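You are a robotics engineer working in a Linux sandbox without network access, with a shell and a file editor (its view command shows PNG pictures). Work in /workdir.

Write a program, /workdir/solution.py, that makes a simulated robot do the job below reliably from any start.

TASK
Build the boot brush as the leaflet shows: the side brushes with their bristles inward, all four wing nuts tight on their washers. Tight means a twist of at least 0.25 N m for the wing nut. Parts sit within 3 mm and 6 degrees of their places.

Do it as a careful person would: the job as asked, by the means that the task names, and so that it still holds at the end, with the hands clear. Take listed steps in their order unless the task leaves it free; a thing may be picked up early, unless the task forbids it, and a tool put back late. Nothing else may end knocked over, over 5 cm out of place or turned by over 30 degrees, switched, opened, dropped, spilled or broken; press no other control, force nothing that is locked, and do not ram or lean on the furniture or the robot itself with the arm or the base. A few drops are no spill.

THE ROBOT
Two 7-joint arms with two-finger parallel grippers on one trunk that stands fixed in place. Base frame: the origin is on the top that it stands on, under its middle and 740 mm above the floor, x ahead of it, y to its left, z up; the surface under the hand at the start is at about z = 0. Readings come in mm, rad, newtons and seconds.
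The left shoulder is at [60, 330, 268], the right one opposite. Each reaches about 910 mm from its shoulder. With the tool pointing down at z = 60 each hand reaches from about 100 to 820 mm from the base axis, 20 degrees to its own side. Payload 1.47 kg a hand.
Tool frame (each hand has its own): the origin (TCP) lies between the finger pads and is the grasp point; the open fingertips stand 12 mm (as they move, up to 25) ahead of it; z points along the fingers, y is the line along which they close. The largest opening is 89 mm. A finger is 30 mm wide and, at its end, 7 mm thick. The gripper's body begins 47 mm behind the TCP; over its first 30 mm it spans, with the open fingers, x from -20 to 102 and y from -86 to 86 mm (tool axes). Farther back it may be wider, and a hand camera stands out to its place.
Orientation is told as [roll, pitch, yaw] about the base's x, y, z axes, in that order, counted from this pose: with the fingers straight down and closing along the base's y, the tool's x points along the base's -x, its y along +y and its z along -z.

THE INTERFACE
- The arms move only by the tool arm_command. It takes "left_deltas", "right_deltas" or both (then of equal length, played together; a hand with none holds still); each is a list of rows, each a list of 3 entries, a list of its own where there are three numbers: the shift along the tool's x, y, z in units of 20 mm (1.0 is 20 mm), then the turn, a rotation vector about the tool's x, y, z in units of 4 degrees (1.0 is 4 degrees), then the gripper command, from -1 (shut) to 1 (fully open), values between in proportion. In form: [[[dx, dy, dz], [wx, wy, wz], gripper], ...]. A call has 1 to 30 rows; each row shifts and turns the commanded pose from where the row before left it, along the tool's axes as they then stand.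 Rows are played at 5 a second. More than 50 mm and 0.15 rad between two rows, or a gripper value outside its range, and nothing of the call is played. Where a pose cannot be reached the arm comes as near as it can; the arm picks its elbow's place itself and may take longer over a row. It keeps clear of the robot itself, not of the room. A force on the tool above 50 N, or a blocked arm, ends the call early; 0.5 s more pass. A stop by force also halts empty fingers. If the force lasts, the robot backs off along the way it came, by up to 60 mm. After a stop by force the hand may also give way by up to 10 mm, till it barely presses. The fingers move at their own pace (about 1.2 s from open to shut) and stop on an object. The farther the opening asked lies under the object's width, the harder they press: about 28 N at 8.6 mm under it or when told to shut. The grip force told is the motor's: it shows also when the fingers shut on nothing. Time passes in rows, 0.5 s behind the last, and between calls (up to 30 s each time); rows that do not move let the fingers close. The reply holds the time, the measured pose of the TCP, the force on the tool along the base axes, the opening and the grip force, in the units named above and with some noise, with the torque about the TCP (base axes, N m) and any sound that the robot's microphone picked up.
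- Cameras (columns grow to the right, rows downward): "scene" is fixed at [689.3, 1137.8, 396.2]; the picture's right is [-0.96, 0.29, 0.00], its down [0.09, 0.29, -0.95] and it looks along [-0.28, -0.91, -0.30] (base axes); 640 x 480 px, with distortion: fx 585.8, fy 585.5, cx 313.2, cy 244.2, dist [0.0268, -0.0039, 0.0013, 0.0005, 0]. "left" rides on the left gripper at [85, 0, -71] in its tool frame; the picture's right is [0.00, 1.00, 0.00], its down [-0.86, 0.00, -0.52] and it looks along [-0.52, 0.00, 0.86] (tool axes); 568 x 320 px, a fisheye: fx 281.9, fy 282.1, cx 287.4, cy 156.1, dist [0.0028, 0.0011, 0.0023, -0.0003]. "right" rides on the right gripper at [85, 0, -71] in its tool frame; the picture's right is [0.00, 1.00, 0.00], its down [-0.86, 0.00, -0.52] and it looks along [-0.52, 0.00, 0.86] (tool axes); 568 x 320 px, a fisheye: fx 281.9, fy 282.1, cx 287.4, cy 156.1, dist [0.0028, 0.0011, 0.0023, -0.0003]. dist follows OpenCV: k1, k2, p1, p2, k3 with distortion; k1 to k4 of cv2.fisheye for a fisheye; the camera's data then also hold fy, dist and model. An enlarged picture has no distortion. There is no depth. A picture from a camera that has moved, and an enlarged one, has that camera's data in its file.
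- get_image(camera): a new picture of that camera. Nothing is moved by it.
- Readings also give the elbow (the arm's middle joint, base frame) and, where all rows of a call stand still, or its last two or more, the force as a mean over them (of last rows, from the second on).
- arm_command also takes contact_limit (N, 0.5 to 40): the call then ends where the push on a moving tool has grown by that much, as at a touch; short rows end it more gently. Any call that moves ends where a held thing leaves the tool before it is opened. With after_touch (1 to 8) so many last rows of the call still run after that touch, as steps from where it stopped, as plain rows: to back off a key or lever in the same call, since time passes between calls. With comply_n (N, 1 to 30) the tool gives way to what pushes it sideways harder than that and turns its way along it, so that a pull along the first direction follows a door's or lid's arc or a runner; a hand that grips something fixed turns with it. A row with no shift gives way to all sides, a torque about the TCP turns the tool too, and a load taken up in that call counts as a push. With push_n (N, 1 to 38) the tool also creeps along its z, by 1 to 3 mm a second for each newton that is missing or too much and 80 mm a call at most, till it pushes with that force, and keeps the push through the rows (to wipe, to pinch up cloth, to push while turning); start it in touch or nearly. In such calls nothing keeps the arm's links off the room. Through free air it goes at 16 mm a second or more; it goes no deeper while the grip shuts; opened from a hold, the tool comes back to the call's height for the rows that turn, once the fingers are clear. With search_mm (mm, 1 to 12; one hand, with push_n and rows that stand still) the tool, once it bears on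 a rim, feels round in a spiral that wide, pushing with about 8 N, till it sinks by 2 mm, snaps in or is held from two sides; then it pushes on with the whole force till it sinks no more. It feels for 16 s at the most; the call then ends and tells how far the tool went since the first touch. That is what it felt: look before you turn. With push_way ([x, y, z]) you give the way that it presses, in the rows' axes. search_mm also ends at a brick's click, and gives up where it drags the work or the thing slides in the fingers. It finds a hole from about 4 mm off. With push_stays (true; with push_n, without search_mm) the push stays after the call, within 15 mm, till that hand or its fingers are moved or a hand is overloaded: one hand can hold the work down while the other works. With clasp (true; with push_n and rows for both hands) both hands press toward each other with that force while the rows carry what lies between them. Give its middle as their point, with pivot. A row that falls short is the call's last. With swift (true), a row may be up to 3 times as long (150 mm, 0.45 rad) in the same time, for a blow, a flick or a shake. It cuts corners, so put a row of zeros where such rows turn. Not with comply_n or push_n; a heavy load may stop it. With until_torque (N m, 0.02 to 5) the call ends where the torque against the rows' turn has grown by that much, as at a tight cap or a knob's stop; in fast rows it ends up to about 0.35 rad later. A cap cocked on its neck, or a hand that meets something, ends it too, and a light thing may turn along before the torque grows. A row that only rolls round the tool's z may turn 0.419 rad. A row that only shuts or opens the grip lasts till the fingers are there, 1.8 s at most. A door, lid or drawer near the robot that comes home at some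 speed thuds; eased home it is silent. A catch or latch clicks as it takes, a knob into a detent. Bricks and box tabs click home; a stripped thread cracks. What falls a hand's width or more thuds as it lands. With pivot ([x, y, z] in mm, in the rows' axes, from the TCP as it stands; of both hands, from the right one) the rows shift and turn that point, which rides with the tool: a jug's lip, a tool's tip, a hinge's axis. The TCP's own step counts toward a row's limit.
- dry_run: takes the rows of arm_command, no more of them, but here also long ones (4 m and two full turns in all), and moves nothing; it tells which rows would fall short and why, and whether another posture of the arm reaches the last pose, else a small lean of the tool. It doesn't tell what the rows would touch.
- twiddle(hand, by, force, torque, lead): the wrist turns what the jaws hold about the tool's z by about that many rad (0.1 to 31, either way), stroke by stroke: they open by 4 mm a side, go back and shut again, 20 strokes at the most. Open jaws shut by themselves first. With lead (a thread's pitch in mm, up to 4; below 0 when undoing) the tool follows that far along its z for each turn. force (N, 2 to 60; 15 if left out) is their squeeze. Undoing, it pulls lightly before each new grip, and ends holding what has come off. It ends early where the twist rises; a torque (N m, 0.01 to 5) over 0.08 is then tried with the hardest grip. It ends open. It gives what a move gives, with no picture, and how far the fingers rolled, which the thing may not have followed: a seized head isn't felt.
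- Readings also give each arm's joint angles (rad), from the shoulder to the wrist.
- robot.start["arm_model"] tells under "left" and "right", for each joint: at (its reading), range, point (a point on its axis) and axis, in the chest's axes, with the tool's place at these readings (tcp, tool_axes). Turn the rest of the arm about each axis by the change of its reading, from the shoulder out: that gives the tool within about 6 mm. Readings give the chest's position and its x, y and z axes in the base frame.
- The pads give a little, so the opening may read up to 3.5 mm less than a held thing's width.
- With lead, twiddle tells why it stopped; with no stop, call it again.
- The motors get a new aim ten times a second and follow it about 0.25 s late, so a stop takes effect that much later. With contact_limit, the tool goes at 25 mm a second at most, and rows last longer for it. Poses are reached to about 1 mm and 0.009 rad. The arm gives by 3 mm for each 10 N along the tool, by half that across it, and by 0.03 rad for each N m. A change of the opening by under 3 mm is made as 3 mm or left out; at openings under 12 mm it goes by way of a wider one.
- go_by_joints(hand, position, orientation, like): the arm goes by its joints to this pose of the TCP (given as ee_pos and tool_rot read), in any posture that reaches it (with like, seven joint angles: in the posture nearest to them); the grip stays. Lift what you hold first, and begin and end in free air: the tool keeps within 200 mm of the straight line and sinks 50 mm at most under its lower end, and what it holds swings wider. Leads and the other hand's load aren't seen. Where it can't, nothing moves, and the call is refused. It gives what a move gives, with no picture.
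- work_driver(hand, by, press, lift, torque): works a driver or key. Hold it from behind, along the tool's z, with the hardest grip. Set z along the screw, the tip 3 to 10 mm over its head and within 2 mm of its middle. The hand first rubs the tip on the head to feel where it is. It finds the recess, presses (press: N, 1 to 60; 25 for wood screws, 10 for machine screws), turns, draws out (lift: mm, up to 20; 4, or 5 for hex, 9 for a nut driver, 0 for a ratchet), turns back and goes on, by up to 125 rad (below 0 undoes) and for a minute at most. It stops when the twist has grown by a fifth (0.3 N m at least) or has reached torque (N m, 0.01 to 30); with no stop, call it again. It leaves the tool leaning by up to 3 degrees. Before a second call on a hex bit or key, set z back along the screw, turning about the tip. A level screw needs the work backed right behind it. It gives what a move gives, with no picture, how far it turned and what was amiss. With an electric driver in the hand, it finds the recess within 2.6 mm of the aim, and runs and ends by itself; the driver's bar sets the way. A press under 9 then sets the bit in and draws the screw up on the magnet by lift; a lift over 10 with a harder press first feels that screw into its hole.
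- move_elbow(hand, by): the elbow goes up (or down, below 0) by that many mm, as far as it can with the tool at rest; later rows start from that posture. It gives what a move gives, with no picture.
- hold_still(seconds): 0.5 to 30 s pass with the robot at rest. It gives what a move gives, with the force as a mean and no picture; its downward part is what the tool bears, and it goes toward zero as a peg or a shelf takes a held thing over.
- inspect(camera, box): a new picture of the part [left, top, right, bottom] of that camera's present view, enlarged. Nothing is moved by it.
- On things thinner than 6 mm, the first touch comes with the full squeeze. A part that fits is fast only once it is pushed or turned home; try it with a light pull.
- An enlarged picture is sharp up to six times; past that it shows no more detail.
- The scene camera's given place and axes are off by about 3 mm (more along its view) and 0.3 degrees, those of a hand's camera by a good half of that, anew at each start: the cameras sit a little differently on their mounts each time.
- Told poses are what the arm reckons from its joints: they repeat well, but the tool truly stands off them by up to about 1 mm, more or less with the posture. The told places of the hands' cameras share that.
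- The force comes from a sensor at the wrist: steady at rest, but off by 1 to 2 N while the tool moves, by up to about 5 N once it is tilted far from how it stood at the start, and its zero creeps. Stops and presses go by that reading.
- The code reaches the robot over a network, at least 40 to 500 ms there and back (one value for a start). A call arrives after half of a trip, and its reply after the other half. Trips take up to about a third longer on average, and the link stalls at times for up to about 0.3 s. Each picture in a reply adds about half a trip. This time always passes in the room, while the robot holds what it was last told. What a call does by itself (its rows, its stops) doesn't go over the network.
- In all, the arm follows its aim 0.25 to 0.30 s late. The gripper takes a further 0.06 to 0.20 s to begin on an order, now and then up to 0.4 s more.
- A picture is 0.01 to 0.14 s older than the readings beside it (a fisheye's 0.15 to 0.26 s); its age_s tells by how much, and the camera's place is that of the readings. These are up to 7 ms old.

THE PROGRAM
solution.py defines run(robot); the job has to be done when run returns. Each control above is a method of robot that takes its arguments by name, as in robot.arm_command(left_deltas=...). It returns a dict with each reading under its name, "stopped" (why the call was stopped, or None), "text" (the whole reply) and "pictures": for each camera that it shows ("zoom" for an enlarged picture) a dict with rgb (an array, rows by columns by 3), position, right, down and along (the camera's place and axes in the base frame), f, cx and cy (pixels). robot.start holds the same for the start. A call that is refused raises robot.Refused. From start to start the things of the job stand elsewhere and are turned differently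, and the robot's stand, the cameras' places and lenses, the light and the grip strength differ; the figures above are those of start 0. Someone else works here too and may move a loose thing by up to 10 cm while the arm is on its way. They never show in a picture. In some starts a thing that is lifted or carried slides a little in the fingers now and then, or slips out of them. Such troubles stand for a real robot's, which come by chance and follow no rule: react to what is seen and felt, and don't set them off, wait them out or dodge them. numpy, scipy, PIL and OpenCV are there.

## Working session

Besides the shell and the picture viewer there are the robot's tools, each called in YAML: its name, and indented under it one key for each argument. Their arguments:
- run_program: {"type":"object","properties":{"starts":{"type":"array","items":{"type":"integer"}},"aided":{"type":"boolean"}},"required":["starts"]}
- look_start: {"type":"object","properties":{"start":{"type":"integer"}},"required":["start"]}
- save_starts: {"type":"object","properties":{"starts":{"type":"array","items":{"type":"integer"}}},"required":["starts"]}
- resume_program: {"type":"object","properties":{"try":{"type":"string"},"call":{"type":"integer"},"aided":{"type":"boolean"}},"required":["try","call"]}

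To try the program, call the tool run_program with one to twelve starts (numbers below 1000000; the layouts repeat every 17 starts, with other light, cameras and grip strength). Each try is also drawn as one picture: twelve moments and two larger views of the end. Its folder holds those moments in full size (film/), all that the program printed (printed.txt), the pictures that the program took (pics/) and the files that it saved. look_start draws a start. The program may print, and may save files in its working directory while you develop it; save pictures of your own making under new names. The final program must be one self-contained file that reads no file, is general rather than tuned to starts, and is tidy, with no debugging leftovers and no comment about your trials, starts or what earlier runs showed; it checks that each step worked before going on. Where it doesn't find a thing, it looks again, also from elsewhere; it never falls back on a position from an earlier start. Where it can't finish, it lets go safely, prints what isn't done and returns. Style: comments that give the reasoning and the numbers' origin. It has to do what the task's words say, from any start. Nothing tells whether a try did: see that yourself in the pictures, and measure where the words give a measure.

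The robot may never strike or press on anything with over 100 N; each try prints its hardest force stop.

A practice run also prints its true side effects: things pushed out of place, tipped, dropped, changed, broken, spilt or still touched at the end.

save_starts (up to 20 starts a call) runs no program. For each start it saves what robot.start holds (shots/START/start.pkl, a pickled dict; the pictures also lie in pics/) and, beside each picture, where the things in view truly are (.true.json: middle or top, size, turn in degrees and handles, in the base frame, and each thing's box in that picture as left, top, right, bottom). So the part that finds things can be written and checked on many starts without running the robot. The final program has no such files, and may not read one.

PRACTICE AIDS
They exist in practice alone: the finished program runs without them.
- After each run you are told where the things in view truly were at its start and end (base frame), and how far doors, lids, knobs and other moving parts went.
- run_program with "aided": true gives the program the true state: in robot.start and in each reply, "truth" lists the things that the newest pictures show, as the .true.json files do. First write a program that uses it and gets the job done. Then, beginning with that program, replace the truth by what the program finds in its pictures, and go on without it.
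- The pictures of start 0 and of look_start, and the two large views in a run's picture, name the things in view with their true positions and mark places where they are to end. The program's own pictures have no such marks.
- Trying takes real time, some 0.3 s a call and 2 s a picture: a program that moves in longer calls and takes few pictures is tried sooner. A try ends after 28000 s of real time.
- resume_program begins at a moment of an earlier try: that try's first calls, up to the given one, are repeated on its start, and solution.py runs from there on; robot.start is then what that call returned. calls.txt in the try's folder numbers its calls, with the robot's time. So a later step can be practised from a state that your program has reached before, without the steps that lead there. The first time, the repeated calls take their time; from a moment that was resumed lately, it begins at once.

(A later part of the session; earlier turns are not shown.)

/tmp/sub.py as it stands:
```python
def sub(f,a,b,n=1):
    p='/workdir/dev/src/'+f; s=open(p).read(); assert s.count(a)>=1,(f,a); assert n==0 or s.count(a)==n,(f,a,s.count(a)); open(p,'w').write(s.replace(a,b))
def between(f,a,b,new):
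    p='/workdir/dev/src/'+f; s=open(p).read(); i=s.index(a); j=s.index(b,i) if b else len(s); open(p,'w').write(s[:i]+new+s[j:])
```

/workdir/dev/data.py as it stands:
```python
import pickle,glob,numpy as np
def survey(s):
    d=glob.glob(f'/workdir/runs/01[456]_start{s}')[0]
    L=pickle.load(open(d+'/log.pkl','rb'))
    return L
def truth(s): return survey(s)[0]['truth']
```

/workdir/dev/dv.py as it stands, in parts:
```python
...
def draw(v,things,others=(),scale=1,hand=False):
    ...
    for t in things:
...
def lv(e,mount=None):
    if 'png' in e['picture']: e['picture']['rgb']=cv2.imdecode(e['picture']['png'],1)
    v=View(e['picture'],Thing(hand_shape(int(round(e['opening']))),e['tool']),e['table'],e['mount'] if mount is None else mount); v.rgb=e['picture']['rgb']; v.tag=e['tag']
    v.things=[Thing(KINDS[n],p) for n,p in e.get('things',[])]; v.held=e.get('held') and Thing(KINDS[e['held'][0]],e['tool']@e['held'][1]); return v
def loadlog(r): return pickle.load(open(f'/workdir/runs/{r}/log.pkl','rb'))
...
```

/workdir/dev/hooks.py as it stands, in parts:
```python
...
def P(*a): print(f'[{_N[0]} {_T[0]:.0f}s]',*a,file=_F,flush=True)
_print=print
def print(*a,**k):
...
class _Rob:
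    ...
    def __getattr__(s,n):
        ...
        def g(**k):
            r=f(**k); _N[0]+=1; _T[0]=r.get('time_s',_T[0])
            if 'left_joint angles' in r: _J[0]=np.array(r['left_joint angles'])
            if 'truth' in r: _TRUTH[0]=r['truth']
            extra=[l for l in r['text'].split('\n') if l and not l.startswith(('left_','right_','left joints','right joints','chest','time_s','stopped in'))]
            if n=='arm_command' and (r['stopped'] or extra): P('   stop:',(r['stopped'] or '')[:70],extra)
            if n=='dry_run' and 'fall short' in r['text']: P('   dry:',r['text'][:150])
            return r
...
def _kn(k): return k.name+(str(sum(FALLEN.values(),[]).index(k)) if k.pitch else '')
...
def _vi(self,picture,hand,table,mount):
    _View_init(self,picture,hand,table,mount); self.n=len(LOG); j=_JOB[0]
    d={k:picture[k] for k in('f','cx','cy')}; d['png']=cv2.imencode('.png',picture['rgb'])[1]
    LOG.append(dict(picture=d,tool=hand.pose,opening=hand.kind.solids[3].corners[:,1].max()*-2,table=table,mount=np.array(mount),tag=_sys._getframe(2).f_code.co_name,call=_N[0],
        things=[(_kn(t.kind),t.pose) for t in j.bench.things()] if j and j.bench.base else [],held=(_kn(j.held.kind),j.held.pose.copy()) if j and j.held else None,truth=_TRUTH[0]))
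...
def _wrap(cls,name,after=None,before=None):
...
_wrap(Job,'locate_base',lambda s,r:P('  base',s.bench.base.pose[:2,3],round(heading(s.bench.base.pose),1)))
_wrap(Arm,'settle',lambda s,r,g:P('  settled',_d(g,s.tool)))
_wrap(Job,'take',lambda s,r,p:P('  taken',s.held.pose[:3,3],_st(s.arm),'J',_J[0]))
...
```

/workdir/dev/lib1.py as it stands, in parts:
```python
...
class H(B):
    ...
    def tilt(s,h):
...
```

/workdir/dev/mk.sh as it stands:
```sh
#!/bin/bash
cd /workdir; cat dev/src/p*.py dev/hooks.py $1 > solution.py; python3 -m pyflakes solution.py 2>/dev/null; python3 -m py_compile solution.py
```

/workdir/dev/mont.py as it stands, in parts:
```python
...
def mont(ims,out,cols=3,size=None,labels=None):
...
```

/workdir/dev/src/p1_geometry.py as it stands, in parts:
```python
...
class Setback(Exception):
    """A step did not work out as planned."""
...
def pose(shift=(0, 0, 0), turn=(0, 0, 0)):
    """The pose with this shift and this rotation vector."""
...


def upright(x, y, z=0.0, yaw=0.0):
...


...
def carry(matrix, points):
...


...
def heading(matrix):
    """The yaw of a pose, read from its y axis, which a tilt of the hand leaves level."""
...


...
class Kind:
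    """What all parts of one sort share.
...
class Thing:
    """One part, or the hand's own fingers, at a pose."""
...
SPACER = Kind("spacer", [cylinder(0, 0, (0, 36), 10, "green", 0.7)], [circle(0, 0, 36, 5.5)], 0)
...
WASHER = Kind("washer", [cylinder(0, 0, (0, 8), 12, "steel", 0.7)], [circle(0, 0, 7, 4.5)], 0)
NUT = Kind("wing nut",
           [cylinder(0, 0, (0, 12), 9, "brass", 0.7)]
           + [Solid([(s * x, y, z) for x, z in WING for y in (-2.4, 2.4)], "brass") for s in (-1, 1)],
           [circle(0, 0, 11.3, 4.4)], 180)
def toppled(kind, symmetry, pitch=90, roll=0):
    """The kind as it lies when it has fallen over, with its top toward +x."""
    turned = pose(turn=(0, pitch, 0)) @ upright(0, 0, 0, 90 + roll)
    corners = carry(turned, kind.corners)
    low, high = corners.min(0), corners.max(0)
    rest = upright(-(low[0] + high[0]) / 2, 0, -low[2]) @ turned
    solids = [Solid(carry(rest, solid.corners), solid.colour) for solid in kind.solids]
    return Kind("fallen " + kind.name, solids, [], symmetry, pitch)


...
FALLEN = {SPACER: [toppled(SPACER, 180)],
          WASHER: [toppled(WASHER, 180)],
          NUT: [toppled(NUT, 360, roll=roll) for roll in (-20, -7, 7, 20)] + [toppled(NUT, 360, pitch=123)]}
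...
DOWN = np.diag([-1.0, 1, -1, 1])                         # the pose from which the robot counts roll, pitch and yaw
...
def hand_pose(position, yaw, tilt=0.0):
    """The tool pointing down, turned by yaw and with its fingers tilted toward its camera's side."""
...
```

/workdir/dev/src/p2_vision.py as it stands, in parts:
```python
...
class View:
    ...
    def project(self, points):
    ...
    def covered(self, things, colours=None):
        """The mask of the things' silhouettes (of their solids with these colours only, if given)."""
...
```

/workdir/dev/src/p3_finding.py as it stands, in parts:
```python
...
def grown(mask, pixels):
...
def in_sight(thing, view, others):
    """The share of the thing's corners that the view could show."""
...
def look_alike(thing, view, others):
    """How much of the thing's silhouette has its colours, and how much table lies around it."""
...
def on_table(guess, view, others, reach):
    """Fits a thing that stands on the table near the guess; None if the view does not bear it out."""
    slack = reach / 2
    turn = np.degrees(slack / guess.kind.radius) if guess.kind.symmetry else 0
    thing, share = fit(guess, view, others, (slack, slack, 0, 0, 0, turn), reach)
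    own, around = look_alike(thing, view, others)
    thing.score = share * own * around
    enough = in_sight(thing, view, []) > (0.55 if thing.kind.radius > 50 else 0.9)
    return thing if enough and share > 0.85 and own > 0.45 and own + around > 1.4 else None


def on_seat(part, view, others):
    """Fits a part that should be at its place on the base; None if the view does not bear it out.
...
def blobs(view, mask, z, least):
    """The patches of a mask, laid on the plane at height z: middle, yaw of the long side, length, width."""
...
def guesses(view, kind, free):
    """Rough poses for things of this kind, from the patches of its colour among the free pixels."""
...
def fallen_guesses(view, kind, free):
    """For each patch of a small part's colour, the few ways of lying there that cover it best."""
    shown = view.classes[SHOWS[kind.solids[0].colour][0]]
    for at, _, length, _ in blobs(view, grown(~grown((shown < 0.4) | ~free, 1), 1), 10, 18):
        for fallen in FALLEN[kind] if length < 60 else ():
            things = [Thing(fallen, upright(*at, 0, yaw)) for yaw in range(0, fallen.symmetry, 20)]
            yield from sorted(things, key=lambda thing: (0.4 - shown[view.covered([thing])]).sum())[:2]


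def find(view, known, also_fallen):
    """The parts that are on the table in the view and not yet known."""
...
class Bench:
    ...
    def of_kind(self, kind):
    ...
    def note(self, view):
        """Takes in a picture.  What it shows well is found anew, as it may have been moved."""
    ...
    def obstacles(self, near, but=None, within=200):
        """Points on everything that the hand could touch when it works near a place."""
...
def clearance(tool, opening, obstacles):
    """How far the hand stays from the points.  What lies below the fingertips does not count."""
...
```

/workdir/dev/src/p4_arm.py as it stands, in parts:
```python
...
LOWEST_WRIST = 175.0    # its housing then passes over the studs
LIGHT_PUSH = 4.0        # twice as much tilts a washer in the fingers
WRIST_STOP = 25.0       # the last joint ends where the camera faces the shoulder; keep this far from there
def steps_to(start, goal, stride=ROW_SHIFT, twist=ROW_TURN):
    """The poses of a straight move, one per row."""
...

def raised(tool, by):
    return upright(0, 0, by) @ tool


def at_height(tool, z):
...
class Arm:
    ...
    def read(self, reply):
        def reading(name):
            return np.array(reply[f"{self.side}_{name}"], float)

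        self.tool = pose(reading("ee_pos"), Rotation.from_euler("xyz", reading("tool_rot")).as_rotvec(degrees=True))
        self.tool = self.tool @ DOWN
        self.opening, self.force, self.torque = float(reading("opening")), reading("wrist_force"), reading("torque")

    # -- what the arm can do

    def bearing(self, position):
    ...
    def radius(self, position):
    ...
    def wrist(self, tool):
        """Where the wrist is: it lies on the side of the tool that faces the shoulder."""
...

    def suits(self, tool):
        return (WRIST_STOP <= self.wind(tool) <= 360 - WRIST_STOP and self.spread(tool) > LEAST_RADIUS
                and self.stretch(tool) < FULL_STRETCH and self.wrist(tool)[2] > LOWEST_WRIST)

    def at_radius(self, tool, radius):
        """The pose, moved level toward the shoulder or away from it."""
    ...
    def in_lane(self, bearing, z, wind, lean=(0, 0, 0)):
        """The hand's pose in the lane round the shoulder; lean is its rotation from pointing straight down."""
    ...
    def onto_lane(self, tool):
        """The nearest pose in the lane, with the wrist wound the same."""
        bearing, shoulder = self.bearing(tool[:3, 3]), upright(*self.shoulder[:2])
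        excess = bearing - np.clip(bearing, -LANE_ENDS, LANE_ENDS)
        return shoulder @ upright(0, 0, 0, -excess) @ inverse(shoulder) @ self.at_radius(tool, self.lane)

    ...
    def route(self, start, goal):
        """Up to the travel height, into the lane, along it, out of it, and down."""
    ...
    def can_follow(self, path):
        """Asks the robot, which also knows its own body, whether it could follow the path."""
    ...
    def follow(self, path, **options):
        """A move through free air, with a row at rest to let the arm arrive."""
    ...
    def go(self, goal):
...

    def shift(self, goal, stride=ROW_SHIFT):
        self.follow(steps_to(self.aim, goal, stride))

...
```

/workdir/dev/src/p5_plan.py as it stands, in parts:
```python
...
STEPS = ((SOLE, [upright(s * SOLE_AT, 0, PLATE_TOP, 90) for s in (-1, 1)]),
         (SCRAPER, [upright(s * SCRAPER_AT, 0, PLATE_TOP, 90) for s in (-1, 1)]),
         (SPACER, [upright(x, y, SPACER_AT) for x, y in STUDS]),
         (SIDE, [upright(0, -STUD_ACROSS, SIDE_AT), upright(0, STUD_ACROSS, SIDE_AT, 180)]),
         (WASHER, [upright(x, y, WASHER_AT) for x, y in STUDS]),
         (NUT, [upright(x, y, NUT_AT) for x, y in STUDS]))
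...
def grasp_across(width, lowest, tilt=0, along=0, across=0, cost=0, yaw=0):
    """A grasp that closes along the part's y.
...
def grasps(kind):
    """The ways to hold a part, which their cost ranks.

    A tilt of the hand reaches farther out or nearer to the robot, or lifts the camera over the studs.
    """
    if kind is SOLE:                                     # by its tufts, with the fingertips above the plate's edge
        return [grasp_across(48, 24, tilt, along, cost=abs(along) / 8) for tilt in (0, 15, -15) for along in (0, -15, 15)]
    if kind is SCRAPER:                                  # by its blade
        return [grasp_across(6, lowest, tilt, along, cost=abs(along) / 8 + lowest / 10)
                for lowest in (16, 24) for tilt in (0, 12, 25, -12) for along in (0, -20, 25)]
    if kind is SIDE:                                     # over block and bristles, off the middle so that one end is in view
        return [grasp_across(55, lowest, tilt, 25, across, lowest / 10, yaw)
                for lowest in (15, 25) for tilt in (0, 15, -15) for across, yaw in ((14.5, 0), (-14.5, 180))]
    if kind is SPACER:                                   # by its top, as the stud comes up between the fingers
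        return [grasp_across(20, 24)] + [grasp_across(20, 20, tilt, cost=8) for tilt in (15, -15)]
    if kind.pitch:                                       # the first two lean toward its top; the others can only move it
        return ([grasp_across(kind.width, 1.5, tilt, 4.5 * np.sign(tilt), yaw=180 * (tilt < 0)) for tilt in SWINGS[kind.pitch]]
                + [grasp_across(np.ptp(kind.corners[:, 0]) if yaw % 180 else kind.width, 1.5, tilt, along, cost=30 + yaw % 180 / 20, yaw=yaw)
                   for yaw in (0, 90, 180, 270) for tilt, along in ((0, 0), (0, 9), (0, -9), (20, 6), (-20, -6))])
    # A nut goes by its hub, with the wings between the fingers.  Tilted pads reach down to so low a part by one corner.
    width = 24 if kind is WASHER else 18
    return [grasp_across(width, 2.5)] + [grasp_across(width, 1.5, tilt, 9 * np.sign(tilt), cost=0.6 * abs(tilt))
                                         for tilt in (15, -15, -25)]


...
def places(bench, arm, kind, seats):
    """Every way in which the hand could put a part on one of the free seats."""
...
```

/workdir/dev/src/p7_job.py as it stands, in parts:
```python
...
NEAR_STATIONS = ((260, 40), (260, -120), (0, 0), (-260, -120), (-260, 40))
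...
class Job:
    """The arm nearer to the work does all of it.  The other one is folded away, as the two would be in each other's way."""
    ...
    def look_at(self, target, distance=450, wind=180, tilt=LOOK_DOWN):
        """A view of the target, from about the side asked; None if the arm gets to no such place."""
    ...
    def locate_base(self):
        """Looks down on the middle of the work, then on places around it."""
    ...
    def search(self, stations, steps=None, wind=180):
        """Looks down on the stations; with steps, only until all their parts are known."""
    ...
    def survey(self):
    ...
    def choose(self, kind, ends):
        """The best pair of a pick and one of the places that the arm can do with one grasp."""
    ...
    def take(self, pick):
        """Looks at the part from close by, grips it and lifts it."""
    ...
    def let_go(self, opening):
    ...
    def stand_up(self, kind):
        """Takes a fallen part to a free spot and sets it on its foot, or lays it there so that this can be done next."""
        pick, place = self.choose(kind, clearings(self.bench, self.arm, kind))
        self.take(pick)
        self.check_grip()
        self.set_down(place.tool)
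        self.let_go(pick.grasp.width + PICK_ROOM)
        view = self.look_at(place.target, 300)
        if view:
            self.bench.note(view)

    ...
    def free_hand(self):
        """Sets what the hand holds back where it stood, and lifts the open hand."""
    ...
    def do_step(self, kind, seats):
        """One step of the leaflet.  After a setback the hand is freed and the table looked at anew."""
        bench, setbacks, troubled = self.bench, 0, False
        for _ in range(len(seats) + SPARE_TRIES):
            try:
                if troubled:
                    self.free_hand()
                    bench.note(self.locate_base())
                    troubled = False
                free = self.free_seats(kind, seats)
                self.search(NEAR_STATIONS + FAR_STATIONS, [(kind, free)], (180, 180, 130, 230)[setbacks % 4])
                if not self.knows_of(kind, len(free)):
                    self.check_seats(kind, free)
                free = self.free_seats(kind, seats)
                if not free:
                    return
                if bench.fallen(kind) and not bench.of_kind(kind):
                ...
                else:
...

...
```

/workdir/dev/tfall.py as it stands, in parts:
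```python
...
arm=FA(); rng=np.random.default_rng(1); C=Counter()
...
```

```bash
cd /workdir; cat > dev/crop.py <<'E'
exec(open('/workdir/dev/dv.py').read())
# usage: crop.py "[(run,idx,x,y),...]" cols size halfwidth ; draws what is known after the view
ims=[];labs=[];cache={}; size=int(sys.argv[3]); hw=float(sys.argv[4])
for run,i,x,y in eval(sys.argv[1]):
    L=cache.get(run) or cache.setdefault(run,loadlog(run)); v=lv(L[i]); w=lv(L[min(i+1,len(L)-1)]); c=np.array([x,y,10.])
    th=[t for t in w.things if t.kind.radius<50 and np.linalg.norm(t.middle-c)<hw*1.5]
    q=v.project(c[None])[0].round().astype(int)*2; r=int(2*hw*v.f/np.linalg.norm(v.camera[:3,3]-c))
    ims.append(cv2.resize(cv2.copyMakeBorder(draw(v,th,scale=2),900,900,900,900,cv2.BORDER_CONSTANT)[q[1]+900-r:q[1]+900+r,q[0]+900-r:q[0]+900+r],(size,size))); labs.append(f'{run[-2:]}#{i} '+','.join(t.kind.name[:3]+str(t.kind.pitch) for t in th))
mont(ims,'/tmp/m.png',int(sys.argv[2]),None,labs)
E
python3 dev/crop.py "[('029_start7',13,629,350),('029_start7',14,629,350),('029_start7',17,735,510),('029_start7',19,735,510),('029_start7',18,322,550),('029_start7',26,611,523),('029_start7',28,346,542),('029_start12',25,128,-88),('029_start12',26,128,-88),('029_start11',len(loadlog('029_start11'))-1,62,8)]" 5 280 45; echo "--- 11"; grep "=====\|note\|RESULT\|taken\|sink\|stop\|dry" runs/029_start11/trace.txt | grep -v "sink.*False" | sed 's/ e \[.*\] F/ F/; s/ T \[.*\] op/ op/; s/ J \[.*//; s/fallen //g; s/stopped in row//' | cut -c1-200 | awk '/dry/{n++; if(n%25!=1) next}1' | tail -42
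```

```text
--- 11
[85 174s]   note #16 [('wing nut', 254, 18, 0.59), ('wing nut', 170, -13, 0.5)]
[85 174s] RESULT ['wing nut', 45, 0]
[88 174s] ===== spacer pick [596. 320.  49.] wind 187 tilt -0 worth 10.0 g [ 0.   0.  49.3] 0.0 0 seat [-95. -92.] wind 168 worth 2.7
[91 186s]   note #17 [('wing nut', 254, 18, 0.59), ('wing nut', 170, -13, 0.5)]
[104 208s]    dry: left hand would fall short: row 19, 20, 21, 22, 23, 24, 25, 26 (row 19: joint 1, 5, 6 at its end (1 is at the shoulder); short by 19.0 mm and 0.0 rad;
[145 208s] ===== wing nut pick [255.  16.  30.] wind 166 tilt 15 worth -4.0 g [-2.45  0.   29.82] 10.875 0 seat [-95. -92.] wind 168 worth 8.1
[148 234s]   note #18 []
[157 252s]   taken [-10.47  -0.2   27.21] at [254.8  15.4  89.1] F [0.2 0.2 0.1] op 18.1
[166 265s]   note #20 [('wing nut3', 221, -12, 0.86)]
[172 265s] ===== wing nut pick [228.  -6.  26.] wind 281 tilt -0 worth 7.8 g [-9.   0.  25.8] 30.0 90 seat [293.5  500.89   0.  ] wind 125 worth 11.6
[175 282s]   note #21 [('wing nut2', 220, -12, 0.85), ('wing nut', 169, -13, 0.58)]
[183 299s]   taken [-9.23  0.   25.78] at [227.6  -6.1  86.3] F [ 0.4  0.9 -0.1] op 39.7
[187 317s]    stop:  12 (left hand): the force on the tool changed by as muc []
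[187 317s]   sink [14  3  1] True at [301.9 497.1  25.8] F [-0.2  0.6  0.9] op 39.3
[193 327s]   note #22 [('wing nut', 169, -13, 0.58), ('wing nut2', 293, 501, 0.8)]
[197 327s]    dry: left hand would fall short: row 12, 13, 14, 15, 16, 17, 18, 19, 20 (row 12: joint 6, 7 at its end (1 is at the shoulder); short by 1.0 mm and 0.122 ra
[208 327s] ===== wing nut pick [301. 498.  26.] wind 129 tilt -0 worth 10.0 g [-9.   0.  25.9] 30.0 90 seat [373.5  500.89   0.  ] wind 172 worth 10.7
[211 345s]   note #23 [('wing nut', 169, -13, 0.58), ('wing nut2', 293, 501, 0.88)]
[218 360s]   taken [-8.58  0.   26.08] at [301.7 499.   86. ] F [-0.2  0.7 -0.2] op 39.7
[222 377s]    stop:  14 (left hand): the force on the tool changed by as muc []
[222 377s]   sink [14  3  1] True at [381.5 504.7  26. ] F [-0.4  0.8  0.6] op 39.7
[228 386s]   note #24 [('wing nut', 169, -13, 0.58), ('wing nut3', 373, 502, 0.83)]
[231 386s] ===== wing nut pick [363. 499.  30.] wind 167 tilt 39 worth 10.0 g [10.79  0.   29.82] 4.875 90 seat [213.5  460.89   0.  ] wind 257 worth 10.7
[234 398s]   note #25 [('wing nut', 169, -13, 0.58), ('wing nut2', 373, 502, 0.86)]
[235 400s]    stop:  ["left hand out of reach, approached as far as the arm can: row 2 (row 2: the arm would meet the robot's body; short by 3.0 mm and 0.087 rad)"]
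[256 407s] ===== wing nut pick [375. 503.  30.] wind 172 tilt -20 worth 8.0 g [-2.35  0.   29.56] 32.5 90 seat [253.5  460.89   0.  ] wind 265 worth 10.2
[259 423s]   note #26 [('wing nut', 169, -13, 0.58), ('wing nut2', 374, 503, 0.9)]
[268 444s] RESULT ['wing nut', 45, ['wing nut3'], ['wing nut2'], ['wing nut3'], 'the left arm fell short of its aim', ['wing nut2'], 'the fingers did not close on the wing nut']
[271 444s] ===== washer pick [126.   0.  28.] wind 214 tilt -0 worth 10.0 g [ 0.    0.   27.75] 0.0 0 seat [-95. -92.] wind 183 worth 10.0
[272 452s]    stop:  ['the left forearm leant on something, up to 7 N']
[274 457s]   note #27 [('wing nut2', 374, 503, 0.9)]
[283 474s]   taken [-0.87 -0.25 27.6 ] at [127.    0.9  88.3] F [-0.3  0.7  0.3] op 23.9
[297 484s]    dry: left hand would fall short: row 6 (row 6: joint 5, 6 at its end (1 is at the shoulder); short by 15.0 mm and 0.035 rad; another posture of the arm rea
[322 484s]    dry: left hand would fall short: row 6, 7, 15, 16, 17, 18, 19, 20, 21, 22 (row 6: joint 5, 6 at its end (1 is at the shoulder); short by 15.0 mm and 0.035 
[347 484s]    dry: left hand would fall short: row 6 (row 6: joint 5, 6 at its end (1 is at the shoulder); short by 15.0 mm and 0.035 rad; another posture of the arm rea
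[372 484s]    dry: left hand would fall short: row 6, 19, 20, 21 (row 6: joint 5, 6 at its end (1 is at the shoulder); short by 15.0 mm and 0.035 rad; another posture of
[397 484s]    dry: left hand would fall short: row 6 (row 6: joint 5, 6 at its end (1 is at the shoulder); short by 15.0 mm and 0.035 rad; another posture of the arm rea
[405 484s] RESULT ['washer', -35, -1]
[422 484s]    dry: left hand would fall short: row 6 (row 6: joint 5, 6 at its end (1 is at the shoulder); short by 15.0 mm and 0.035 rad; another posture of the arm rea
[448 484s]    dry: left hand would fall short: row 6, 7, 16, 17 (row 6: joint 5, 6 at its end (1 is at the shoulder); short by 15.0 mm and 0.035 rad; another posture of 
[474 484s]    dry: left hand would fall short: row 6, 7, 8, 16, 17 (row 6: joint 5, 6 at its end (1 is at the shoulder); short by 15.0 mm and 0.035 rad; another posture 
[492 565s]    stop:  ['left hand out of reach, approached as far as the arm can: row 4 (row 4: joint 5, 6 at its end (1 is at the shoulder); short by 17.0 mm and 0.052 rad)']<string>:243: RuntimeWarning: invalid value encountered in sqrt
Traceback (most recent call last):
  File "/workdir/dev/crop.py", line 5, in <module>
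    L=cache.get(run) or cache.setdefault(run,loadlog(run)); v=lv(L[i]); w=lv(L[min(i+1,len(L)-1)]); c=np.array([x,y,10.])
                                                              ~~^^^^^^
  File "<string>", line 28, in lv
  File "<string>", line 255, in hand_shape
  File "<string>", line 113, in box
  File "<string>", line 76, in __init__
  File "scipy/spatial/_qhull.pyx", line 2492, in scipy.spatial._qhull.ConvexHull.__init__
  File "scipy/spatial/_qhull.pyx", line 284, in scipy.spatial._qhull._Qhull.__init__
ValueError: Points cannot contain NaN
```

View /tmp/m.png

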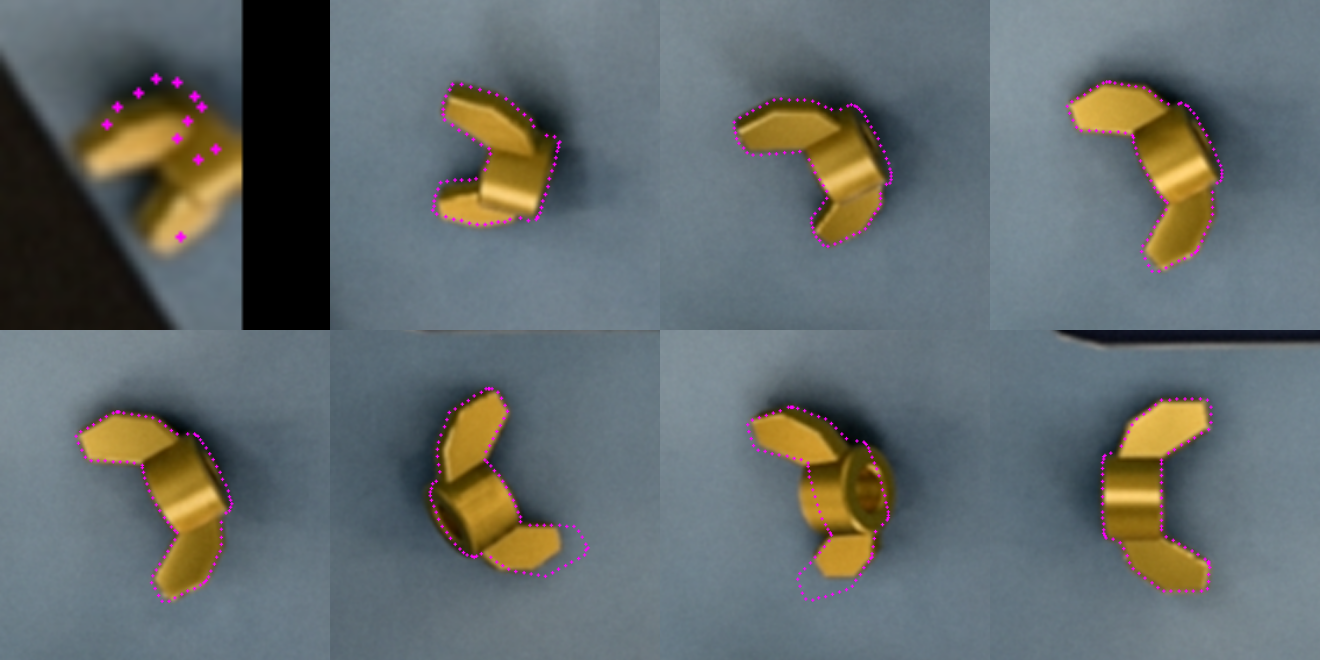

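```bash
cd /workdir; sed -i 's/hand.kind.solids\[3\]/hand.kind.solids[4]/' dev/hooks.py; sed -i "s/hand_shape(int(round(e\['opening'\])))/hand_shape(int(round(e['opening'])) if e['opening']>=0 else 88)/" dev/dv.py; python3 dev/crop.py "[('029_start7',13,629,350),('029_start7',14,629,350),('029_start7',17,735,510),('029_start7',19,735,510),('029_start7',18,322,550),('029_start7',26,611,523),('029_start7',28,346,542),('029_start12',25,128,-88),('029_start12',26,128,-88),('029_start11',26,374,503)]" 5 280 45; for s in 11 12; do grep taken runs/029_start$s/trace.txt | sed 's/taken.* at/at/; s/ e \[.* J/ J/'; done; grep -h "dry" runs/029_start11/trace.txt | sed -n '60p' 
```

```text
[52 113s]   at [642.  387.6 109.8] J [ 0.61  0.72 -0.89  1.67  0.62  1.07 -0.48]
[76 159s]   at [246.3  47.   87.6] J [ 0.61 -0.2   0.4   2.69  0.13  0.63 -0.46]
[157 252s]   at [254.8  15.4  89.1] J [ 2.9  -0.73 -1.55  2.4   2.   -0.8  -2.33]
[183 299s]   at [227.6  -6.1  86.3] J [ 0.68  0.42  0.55  1.99  2.84 -0.81 -1.14]
[218 360s]   at [301.7 499.   86. ] J [-1.81  1.11  1.68  2.47  1.95 -1.28 -2.83]
[283 474s]   at [127.    0.9  88.3] J [ 0.52  0.41  1.03  2.19  2.64 -0.8  -2.04]
[53 100s]   at [593.9 201.6 109.3] J [ 0.61  0.43 -0.41  1.87  0.22  0.88  0.38]
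[76 140s]   at [690.5 466.2  87.6] J [ 0.19  0.83 -0.58  1.36  0.48  1.09  0.15]
[100 180s]   at [605.5 340.8 109.7] J [ 2.39 -0.54 -2.31  1.87 -0.49  0.95  0.38]
[123 221s]   at [599.2 334.3  89.9] J [ 0.33  0.33 -0.19  2.46  0.52 -0.33 -0.2 ]
[148 273s]   at [180.9 -74.7  87.8] J [ 2.71  0.67 -1.48  2.34  0.87  0.95 -1.51]
[201 363s]   at [623.4 507.5  88.2] J [-0.23  0.56 -0.09  1.69  0.05  0.9  -0.07]
[224 403s]   at [626.3 501.7  90.5] J [-0.64  0.44  0.26  2.28 -0.35 -0.23  0.07]
[249 455s]   at [236.3 -36.7  87.5] J [-0.52 -0.78  1.58  2.38  0.97  1.02 -1.46]
[306 484s]    dry: left hand would fall short: row 6, 21, 22, 23, 24, 25, 26, 27, 28 (row 6: joint 5, 6 at its end (1 is at the shoulder); short by 15.0 mm and 0.035 rad
```

View /tmp/m.png

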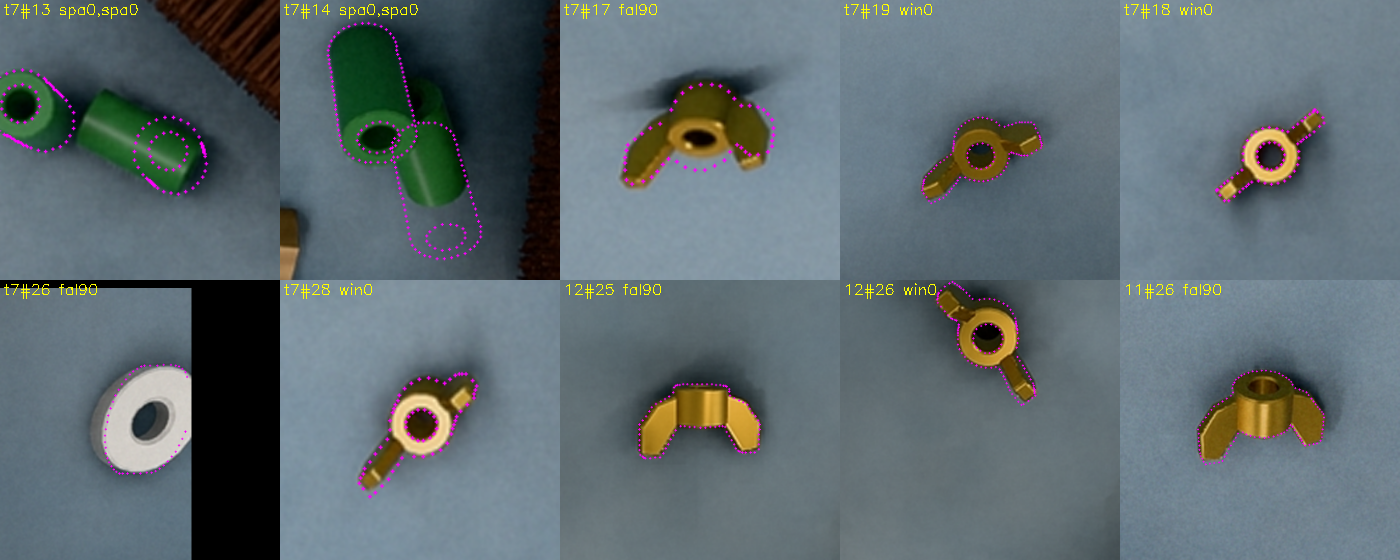

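View /workdir/runs/029_start11/film.png

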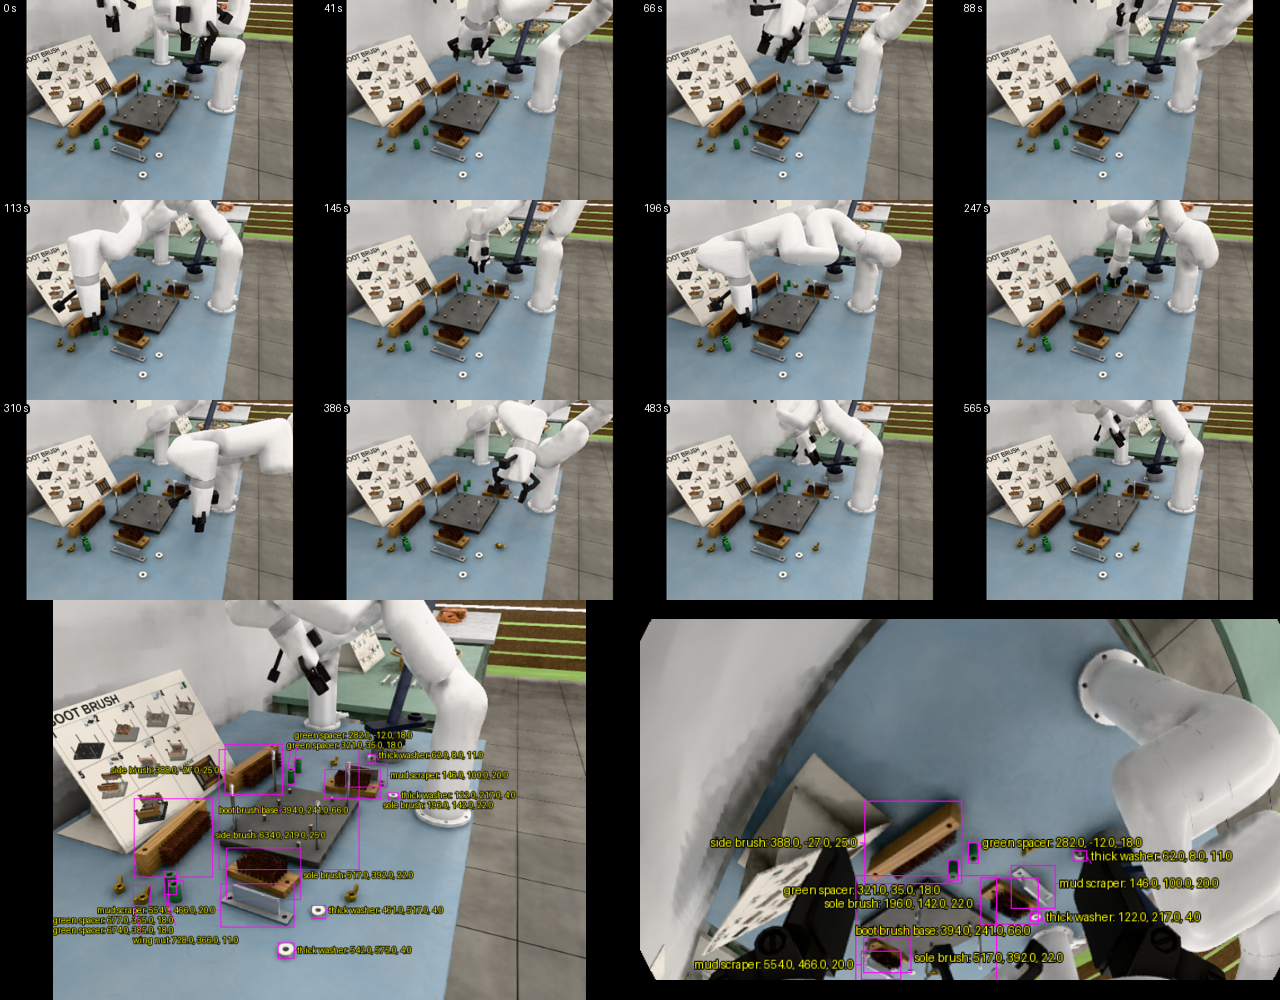

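```bash
cd /workdir; export OMP_NUM_THREADS=1; python3 - <<'E'
exec(open('/tmp/sub.py').read())
sub('p1_geometry.py','''    return Kind("fallen " + kind.name, solids, [], symmetry, pitch)''','''    bores = [rim * (1, 1, end) + (0, 0, 0.7 * (1 - end)) for rim in kind.rims for end in (0, 1)]
    return Kind("fallen " + kind.name, solids, [carry(rest, bore) for bore in bores], symmetry, pitch)''')
sub('p3_finding.py','''        for fallen in FALLEN[kind] if length < 60 else ():
            things = [Thing(fallen, upright(*at, 0, yaw)) for yaw in range(0, fallen.symmetry, 20)]
''','''        shifts = (0,) if length < 50 else (-length / 2 + 18, length / 2 - 18) if length < 100 else ()      # it may touch another
        for fallen, shift in itertools.product(FALLEN[kind], shifts):
            things = [Thing(fallen, upright(*at, 0, along) @ upright(shift, 0, 0, yaw)) for yaw in range(0, fallen.symmetry, 20)]
''')
sub('p3_finding.py','for at, _, length, _ in blobs(view, grown(~grown((shown','for at, along, length, _ in blobs(view, grown(~grown((shown')
E
cat > dev/tamb.py <<'E'
exec(open('/workdir/dev/dv.py').read())
def cands(v,kind,known,at):
    free=~grown(v.covered([v.hand,*known]),2)
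    R=[Thing(kind,g) for g in guesses(v,kind,free)]+list(fallen_guesses(v,kind,free))
    F=[on_table(t,v,known,6) for t in R if np.linalg.norm(t.pose[:2,3]-at)<25]; F=[f for f in F if f]
    return [max([f.score for f in F if bool(f.kind.pitch)==p]+[0]) for p in (False,True)]
def ang(v,at): d=np.append(at,10)-v.camera[:3,3]; return np.degrees(np.arctan2(np.hypot(d[0],d[1]),-d[2])),np.linalg.norm(d)
rows=[]
for run in ('027_start28','027_start44','027_start36'):
    L=loadlog(run); ref=[t for t in lv(L[13]).things if t.kind in FALLEN]
    for i,e in enumerate(L[:78]):
        if e['tag'] not in('look_at','take') or e['held']: continue
        v=lv(e); now=lv(L[max(i,13)]).things
        for t in ref:
            if not any(o.kind is t.kind and np.linalg.norm(o.middle-t.middle)<4 for o in now): continue
            known=[o for o in now if o.kind not in FALLEN or o.pose[2,3]>10]
            if in_sight(t,v,known)>.9 and look_alike(t,v,known)[0]>.5: rows.append((t.kind.name,0,*ang(v,t.pose[:2,3]),*cands(v,t.kind,known,t.pose[:2,3])))
for run,kind,at,idx in (('027_start44',NUT,(137,-14),range(81,102)),('029_start7',SPACER,(629,350),range(13,29)),('029_start12',SPACER,(611,337),(19,20)),('029_start12',NUT,(128,-88),(24,25)),('029_start11',NUT,(220,-12),(20,21)),('029_start11',NUT,(293,501),(22,23)),('029_start11',NUT,(373,502),(24,25,26)),('029_start12',WASHER,(638,504),(29,30))):
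    L=loadlog(run)
    for i in idx:
        v=lv(L[i]); known=[o for o in v.things if o.kind not in FALLEN or o.pose[2,3]>10]; t=Thing(kind,upright(*at))
        if in_sight(t,v,known)>.9: print(run,i,kind.name,np.round([*ang(v,at),*cands(v,kind,known,np.array(at))],2))
for k in FALLEN:
    R=np.array([r[2:] for r in rows if r[0]==k.name])
    for lo,hi in((0,20),(20,35),(35,90)):
        S=R[(R[:,0]>=lo)&(R[:,0]<hi)]
        if len(S): print(k.name,lo,hi,len(S),'up missed',(S[:,2]==0).sum(),'up',np.percentile(S[:,2],(10,50)),'fallen found',(S[:,3]>0).sum(),'max',S[:,3].max().round(2),'wins',[tuple(r.round(2).tolist()) for r in S if r[3]>r[2]-.03 and r[3]>0][:6])
E
python3 dev/tamb.py
```

```text
027_start44 81 wing nut [ 46.02 609.08   0.49   0.  ]
027_start44 82 wing nut [ 34.92 230.69   0.     0.83]
027_start44 84 wing nut [ 51.41 423.11   0.     0.87]
027_start44 86 wing nut [ 24.01 206.05   0.     0.83]
027_start44 88 wing nut [ 23.73 205.6    0.     0.86]
027_start44 90 wing nut [ 25.38 208.08   0.     0.87]
027_start44 92 wing nut [ 23.48 206.05   0.     0.87]
027_start44 94 wing nut [ 25.67 208.63   0.     0.9 ]
027_start44 96 wing nut [ 23.62 205.32   0.     0.88]
027_start44 99 wing nut [ 25.49 208.96   0.     0.87]
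027_start44 101 wing nut [ 23.47 205.79   0.     0.86]
029_start7 13 spacer [  8.6  326.67   0.59   0.82]
029_start7 14 spacer [ 46.67 277.69   0.     0.  ]
029_start7 16 spacer [ 20.36 342.64   0.61   0.67]
029_start12 19 spacer [  1.57 318.57   0.     0.97]
029_start12 24 wing nut [  9.38 323.48   0.     0.77]
029_start11 20 wing nut [  8.23 317.67   0.     0.87]
029_start11 22 wing nut [ 16.11 287.41   0.     0.81]
029_start11 24 wing nut [  0.57 286.81   0.     0.83]
029_start12 29 washer [  3.49 319.11   0.     0.95]
spacer 0 20 26 up missed 1 up [0.83 0.89] fallen found 0 max 0.0 wins []
spacer 20 35 56 up missed 0 up [0.84 0.9 ] fallen found 15 max 0.82 wins []
spacer 35 90 18 up missed 0 up [0.85 0.9 ] fallen found 7 max 0.9 wins [(49.21, 444.92, 0.87, 0.9)]
washer 0 20 14 up missed 0 up [0.87 0.94] fallen found 12 max 0.81 wins []
washer 20 35 34 up missed 0 up [0.87 0.92] fallen found 32 max 0.95 wins [(33.17, 562.18, 0.84, 0.83), (32.79, 525.8, 0.88, 0.85), (32.11, 504.12, 0.87, 0.9), (30.73, 546.08, 0.93, 0.92), (34.79, 515.34, 0.93, 0.95), (32.48, 557.14, 0.92, 0.91)]
washer 35 90 58 up missed 3 up [0.78 0.89] fallen found 48 max 0.93 wins [(37.41, 535.37, 0.9, 0.9), (35.37, 456.22, 0.92, 0.93), (37.91, 535.57, 0.86, 0.85), (35.06, 556.78, 0.93, 0.91)]
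wing nut 0 20 35 up missed 2 up [0.53 0.69] fallen found 0 max 0.0 wins []
wing nut 20 35 40 up missed 0 up [0.68 0.77] fallen found 8 max 0.78 wins [(29.39, 509.18, 0.78, 0.78)]
wing nut 35 90 35 up missed 7 up [0.   0.76] fallen found 10 max 0.86 wins [(61.08, 601.67, 0.0, 0.56), (48.7, 302.2, 0.84, 0.83), (43.54, 305.21, 0.85, 0.84), (60.4, 588.45, 0.0, 0.57)]
```

```bash
cd /workdir; export OMP_NUM_THREADS=1; python3 - <<'E'
exec(open('/tmp/sub.py').read())
sub('p3_finding.py','''    thing.score = share * own * around
    enough = in_sight(thing, view, []) > (0.55 if thing.kind.radius > 50 else 0.9)
''','''    thing.score = share * own * around
    enough = in_sight(thing, view, []) > (0.55 if thing.kind.radius > 50 else 0.9)
    if thing.kind.pitch:                                  # seen aslant, a standing part can look much like a fallen one
        thing.score -= 0.04
        enough = enough and thing.score > 0.58
''')
sub('p5_plan.py','grasp_across(kind.width, 1.5, tilt, 4.5','grasp_across(kind.width, 0, tilt, 4.5')
sub('p5_plan.py','if yaw % 180 else kind.width, 1.5,','if yaw % 180 else kind.width, 0.5,')
sub('p4_arm.py','''def raised(tool, by):''','''def is_steep(tool):
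    """Whether the hand is tilted by more than 35 degrees."""
    return -tool[2, 2] < np.cos(np.radians(35))


def raised(tool, by):''')
sub('p4_arm.py','''    def suits(self, tool):
        return (''','''    def suits(self, tool):
        """Whether the pose is within the arm's easy range.  Fingers in line with the forearm would flip the wrist."""
        if is_steep(tool) and self.radius(tool[:3, 3] + tool[:3, 2]) - self.radius(tool[:3, 3]) > 0.3:
            return False
        return (''')
sub('p4_arm.py','''        """The nearest pose in the lane, with the wrist wound the same."""
''','''        """The nearest pose in the lane, with the wrist wound the same and without a steep tilt."""
        tool = hand_pose(tool[:3, 3], heading(tool)) if is_steep(tool) else tool
''')
sub('p4_arm.py','''reading("wrist_force"), reading("torque")
''','''reading("wrist_force"), reading("torque")
        self.joints = reading("joint angles")
''')
sub('p4_arm.py','''    def shift(self, goal''','''    def untwist(self):
        """The arm picks its own posture.  If that has drifted far, it is brought back to elbow up and wrist unflipped."""
        if np.abs(self.joints - EASY_JOINTS)[[0, 2, 4]].max() < 1.9:
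            return
        home, high = self.in_lane(0, 400, 180), at_height(self.onto_lane(self.aim), 400)
        for path in (self.route(self.aim, home), self.route(self.aim, high), steps_to(self.aim, at_height(self.aim, 400))):
            if self.can_follow(path):
                self.follow(path)
                break
        try:
            reply = self.robot.go_by_joints(hand=self.side, position=home[:3, 3].tolist(), like=list(EASY_JOINTS),
                                            orientation=Rotation.from_matrix((home @ DOWN)[:3, :3]).as_euler("xyz").tolist())
        except self.robot.Refused:
            return
        self.read(reply)
        self.aim = self.tool if reply["stopped"] else home

    def shift(self, goal''')
sub('p4_arm.py','''LIGHT_PUSH = 4.0''','''EASY_JOINTS = (0, 0, 0, 1.8, 0, 1.3, 0)                  # rad: elbow up, the hand straight ahead and pointing down
LIGHT_PUSH = 4.0''')
sub('p7_job.py','''                    self.free_hand()
                    bench.note(self.locate_base())
                    troubled = False
''','''                    self.free_hand()
                self.arm.untwist()
                if troubled:
                    bench.note(self.locate_base())
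                    troubled = False
''')
sub('p7_job.py','''        view = self.look_at(place.target, 300)
''','''        self.arm.untwist()
        view = self.look_at(place.target, 300)
''')
s=open('dev/hooks.py').read()
s=s.replace("            if n=='dry_run'","            if n=='go_by_joints': P('   JOINTS',_J[0],r['stopped'],extra)\n            if n=='dry_run'").replace("_wrap(Arm,'settle'","_wrap(Arm,'grip',lambda s,r,o:o==0 and P('  grip',s.opening,s.force))\n_wrap(Arm,'settle'")
open('dev/hooks.py','w').write(s)
E
python3 - <<'E'
import re,glob,numpy as np
np.set_printoptions(precision=2,suppress=True,linewidth=170)
J=[]
for f in glob.glob('/workdir/runs/027_*/trace.txt'):
    J+=[list(map(float,m.split())) for m in re.findall(r' J \[(.*?)\]',open(f).read())]
J=np.array(J); print(len(J),J.min(0),J.max(0)); print(J[np.abs(J[:,[0,2,4]]).max(1)>1.6])
exec(open('/workdir/dev/dv.py').read())
for run,i in (('029_start7',26),('029_start7',13),('029_start7',16),('029_start7',17)):
    v=lv(loadlog(run)[i]); print(i,[(t.kind.name,*t.pose[:2,3].round().tolist(),round(t.score,2)) for t in find(v,[t for t in v.things if t.kind not in FALLEN and not t.kind.pitch],True)])
E
python3 dev/tfall.py '(0,2,10,11,14)' | sed 's/\[\([0-9]*\) \(\[[^]]*\]\) w\([0-9]*\)\]/\1\2\3/g'
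```

```text
126 [-0.52 -1.17 -2.25  0.87 -1.07  0.5  -3.03] [2.99 0.98 1.54 3.1  0.89 1.39 2.02]
[[ 2.74 -1.17 -2.23  0.87 -0.83  1.39 -1.94]
 [ 1.92 -0.56 -2.13  2.03 -0.43  0.74 -0.79]
 [ 1.9  -0.39 -2.    2.19 -0.49  0.84 -0.5 ]
 [ 1.78 -0.67 -1.96  2.06 -0.63  0.78 -0.65]
 [ 1.96 -0.61 -0.85  2.8  -0.4   1.02 -2.39]
 [ 2.73 -1.04 -2.25  1.14 -0.78  1.28 -1.73]
 [ 1.86 -0.53 -2.12  2.07 -0.41  0.71 -0.79]
 [ 1.64 -0.58 -0.13  3.   -0.1   0.72 -1.  ]
 [ 2.99 -0.96 -1.7   2.11 -1.07  1.17 -0.58]
 [ 1.78 -0.5  -1.84  2.21 -0.64  0.9  -0.63]
 [ 1.61 -0.78 -1.83  2.09 -0.75  0.87 -0.7 ]
 [ 1.64 -0.2  -0.28  2.71 -0.1   0.63  0.67]
 [ 1.76 -0.72 -2.08  1.89 -0.76  1.    0.54]
 [ 1.52 -0.35 -1.94  2.31 -0.5   0.76  0.46]
 [ 1.64 -0.23 -0.68  2.69 -0.23  0.65 -0.21]]
26 [('wing nut', 344.0, 542.0, 0.78), ('washer', 496.0, 571.0, 0.92)]
13 [('fallen spacer', 629.0, 350.0, 0.78), ('spacer', 638.0, 383.0, 0.77), ('wing nut', 737.0, 281.0, 0.78), ('wing nut', 675.0, 462.0, 0.73), ('washer', 612.0, 521.0, 0.92)]
16 [('spacer', 638.0, 381.0, 0.68), ('fallen spacer', 629.0, 349.0, 0.63), ('wing nut', 737.0, 280.0, 0.78), ('wing nut', 737.0, 506.0, 0.75), ('washer', 612.0, 520.0, 0.91)]
17 [('spacer', 637.0, 382.0, 0.8), ('washer', 612.0, 520.0, 0.81)]
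0 126 21s 1426[346. 609.]117 1426[346. 609.]117 1604[386. 609.]121 1266[386. 609.]262
2 124 22s 508[405. 597.]244 360[405. 597.]244 744[405. 597.]244 554[405. 597.]264
10 117 24s !spa r409 !spa r395 446[362. 553.]245 446[362. 553.]245 722[402. 553.]248 224[402. 553.]269
11 145 24s 1332[294. 582.]115 !was r345 1332[294. 582.]115 1428[414. 582.]246 922[414. 582.]106
14 129 21s !spa r564 306[402. 597.]243 286[402. 597.]243 996[402. 597.]243 638[402. 597.]264
[(('spacer', 90, 'move'), 33), (('spacer', 90, -39), 10), (('spacer', 90, 39), 14), (('spacer', 90, None), 3), (('washer', 90, 'move'), 8), (('washer', 90, -39), 45), (('washer', 90, 39), 6), (('washer', 90, None), 1), (('wing nut', 123, 'move'), 32), (('wing nut', 123, -39), 27), (('wing nut', 90, 'move'), 41), (('wing nut', 90, -39), 13), (('wing nut', 90, 39), 6)]
```

```bash
cd /workdir; grep -l "leant" runs/02[3-9]*/trace.txt; cat > dev/x_fall.py <<'E'
def _b(s):
    s.survey(); a=s.arm; B=s.bench; rng=np.random.default_rng(int(abs(a.tool[0,3])*10)); out=[]
    seats=dict(STEPS)
    for kind in (NUT,SPACER,NUT,NUT,SPACER,NUT):
        try:
            pick,place=s.choose(kind,places(B,a,kind,seats[kind])); s.take(pick); n=len(B.of_kind(kind))+1; ok=False
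            for _ in range(300):
                spot=B.spots[rng.integers(len(B.spots))] if _%3 else s.taken_from[:3,3]*(1,1,0)
                g=hand_pose(spot+(0,0,rng.uniform(48,65)),rng.uniform(0,360),rng.choice([58,66]))
                if abs(a.bearing(spot))<75 and a.suits(g) and clearance(g,50,B.obstacles(spot,within=330))>15 and a.can_follow(a.route(a.aim,g)): ok=True; break
            if not ok: raise Setback('no drop pose')
            a.go(g); s.let_go(50); B.upset=True; res=[kind.name]; a.untwist()
            v=s.look_at(spot,380); v and B.note(v)
            for _ in range(5):
                s.search(NEAR_STATIONS,[(kind,[0]*n)])
                f=B.fallen(kind); res.append([_kn(t.kind)[-4:] for t in f] or len(B.of_kind(kind))-n)
                if not f: break
                try: s.stand_up(f[0].kind)
                except Setback as e: res.append(str(e)); s.free_hand(); a.untwist()
            _print(res); P('RESULT',res)
        except Setback as e: _print(kind.name,e); s.free_hand(); a.untwist()
Job.build=_b
E
dev/mk.sh dev/x_fall.py
```

```text
runs/023_start27/trace.txt
runs/029_start11/trace.txt
runs/029_start7/trace.txt
```

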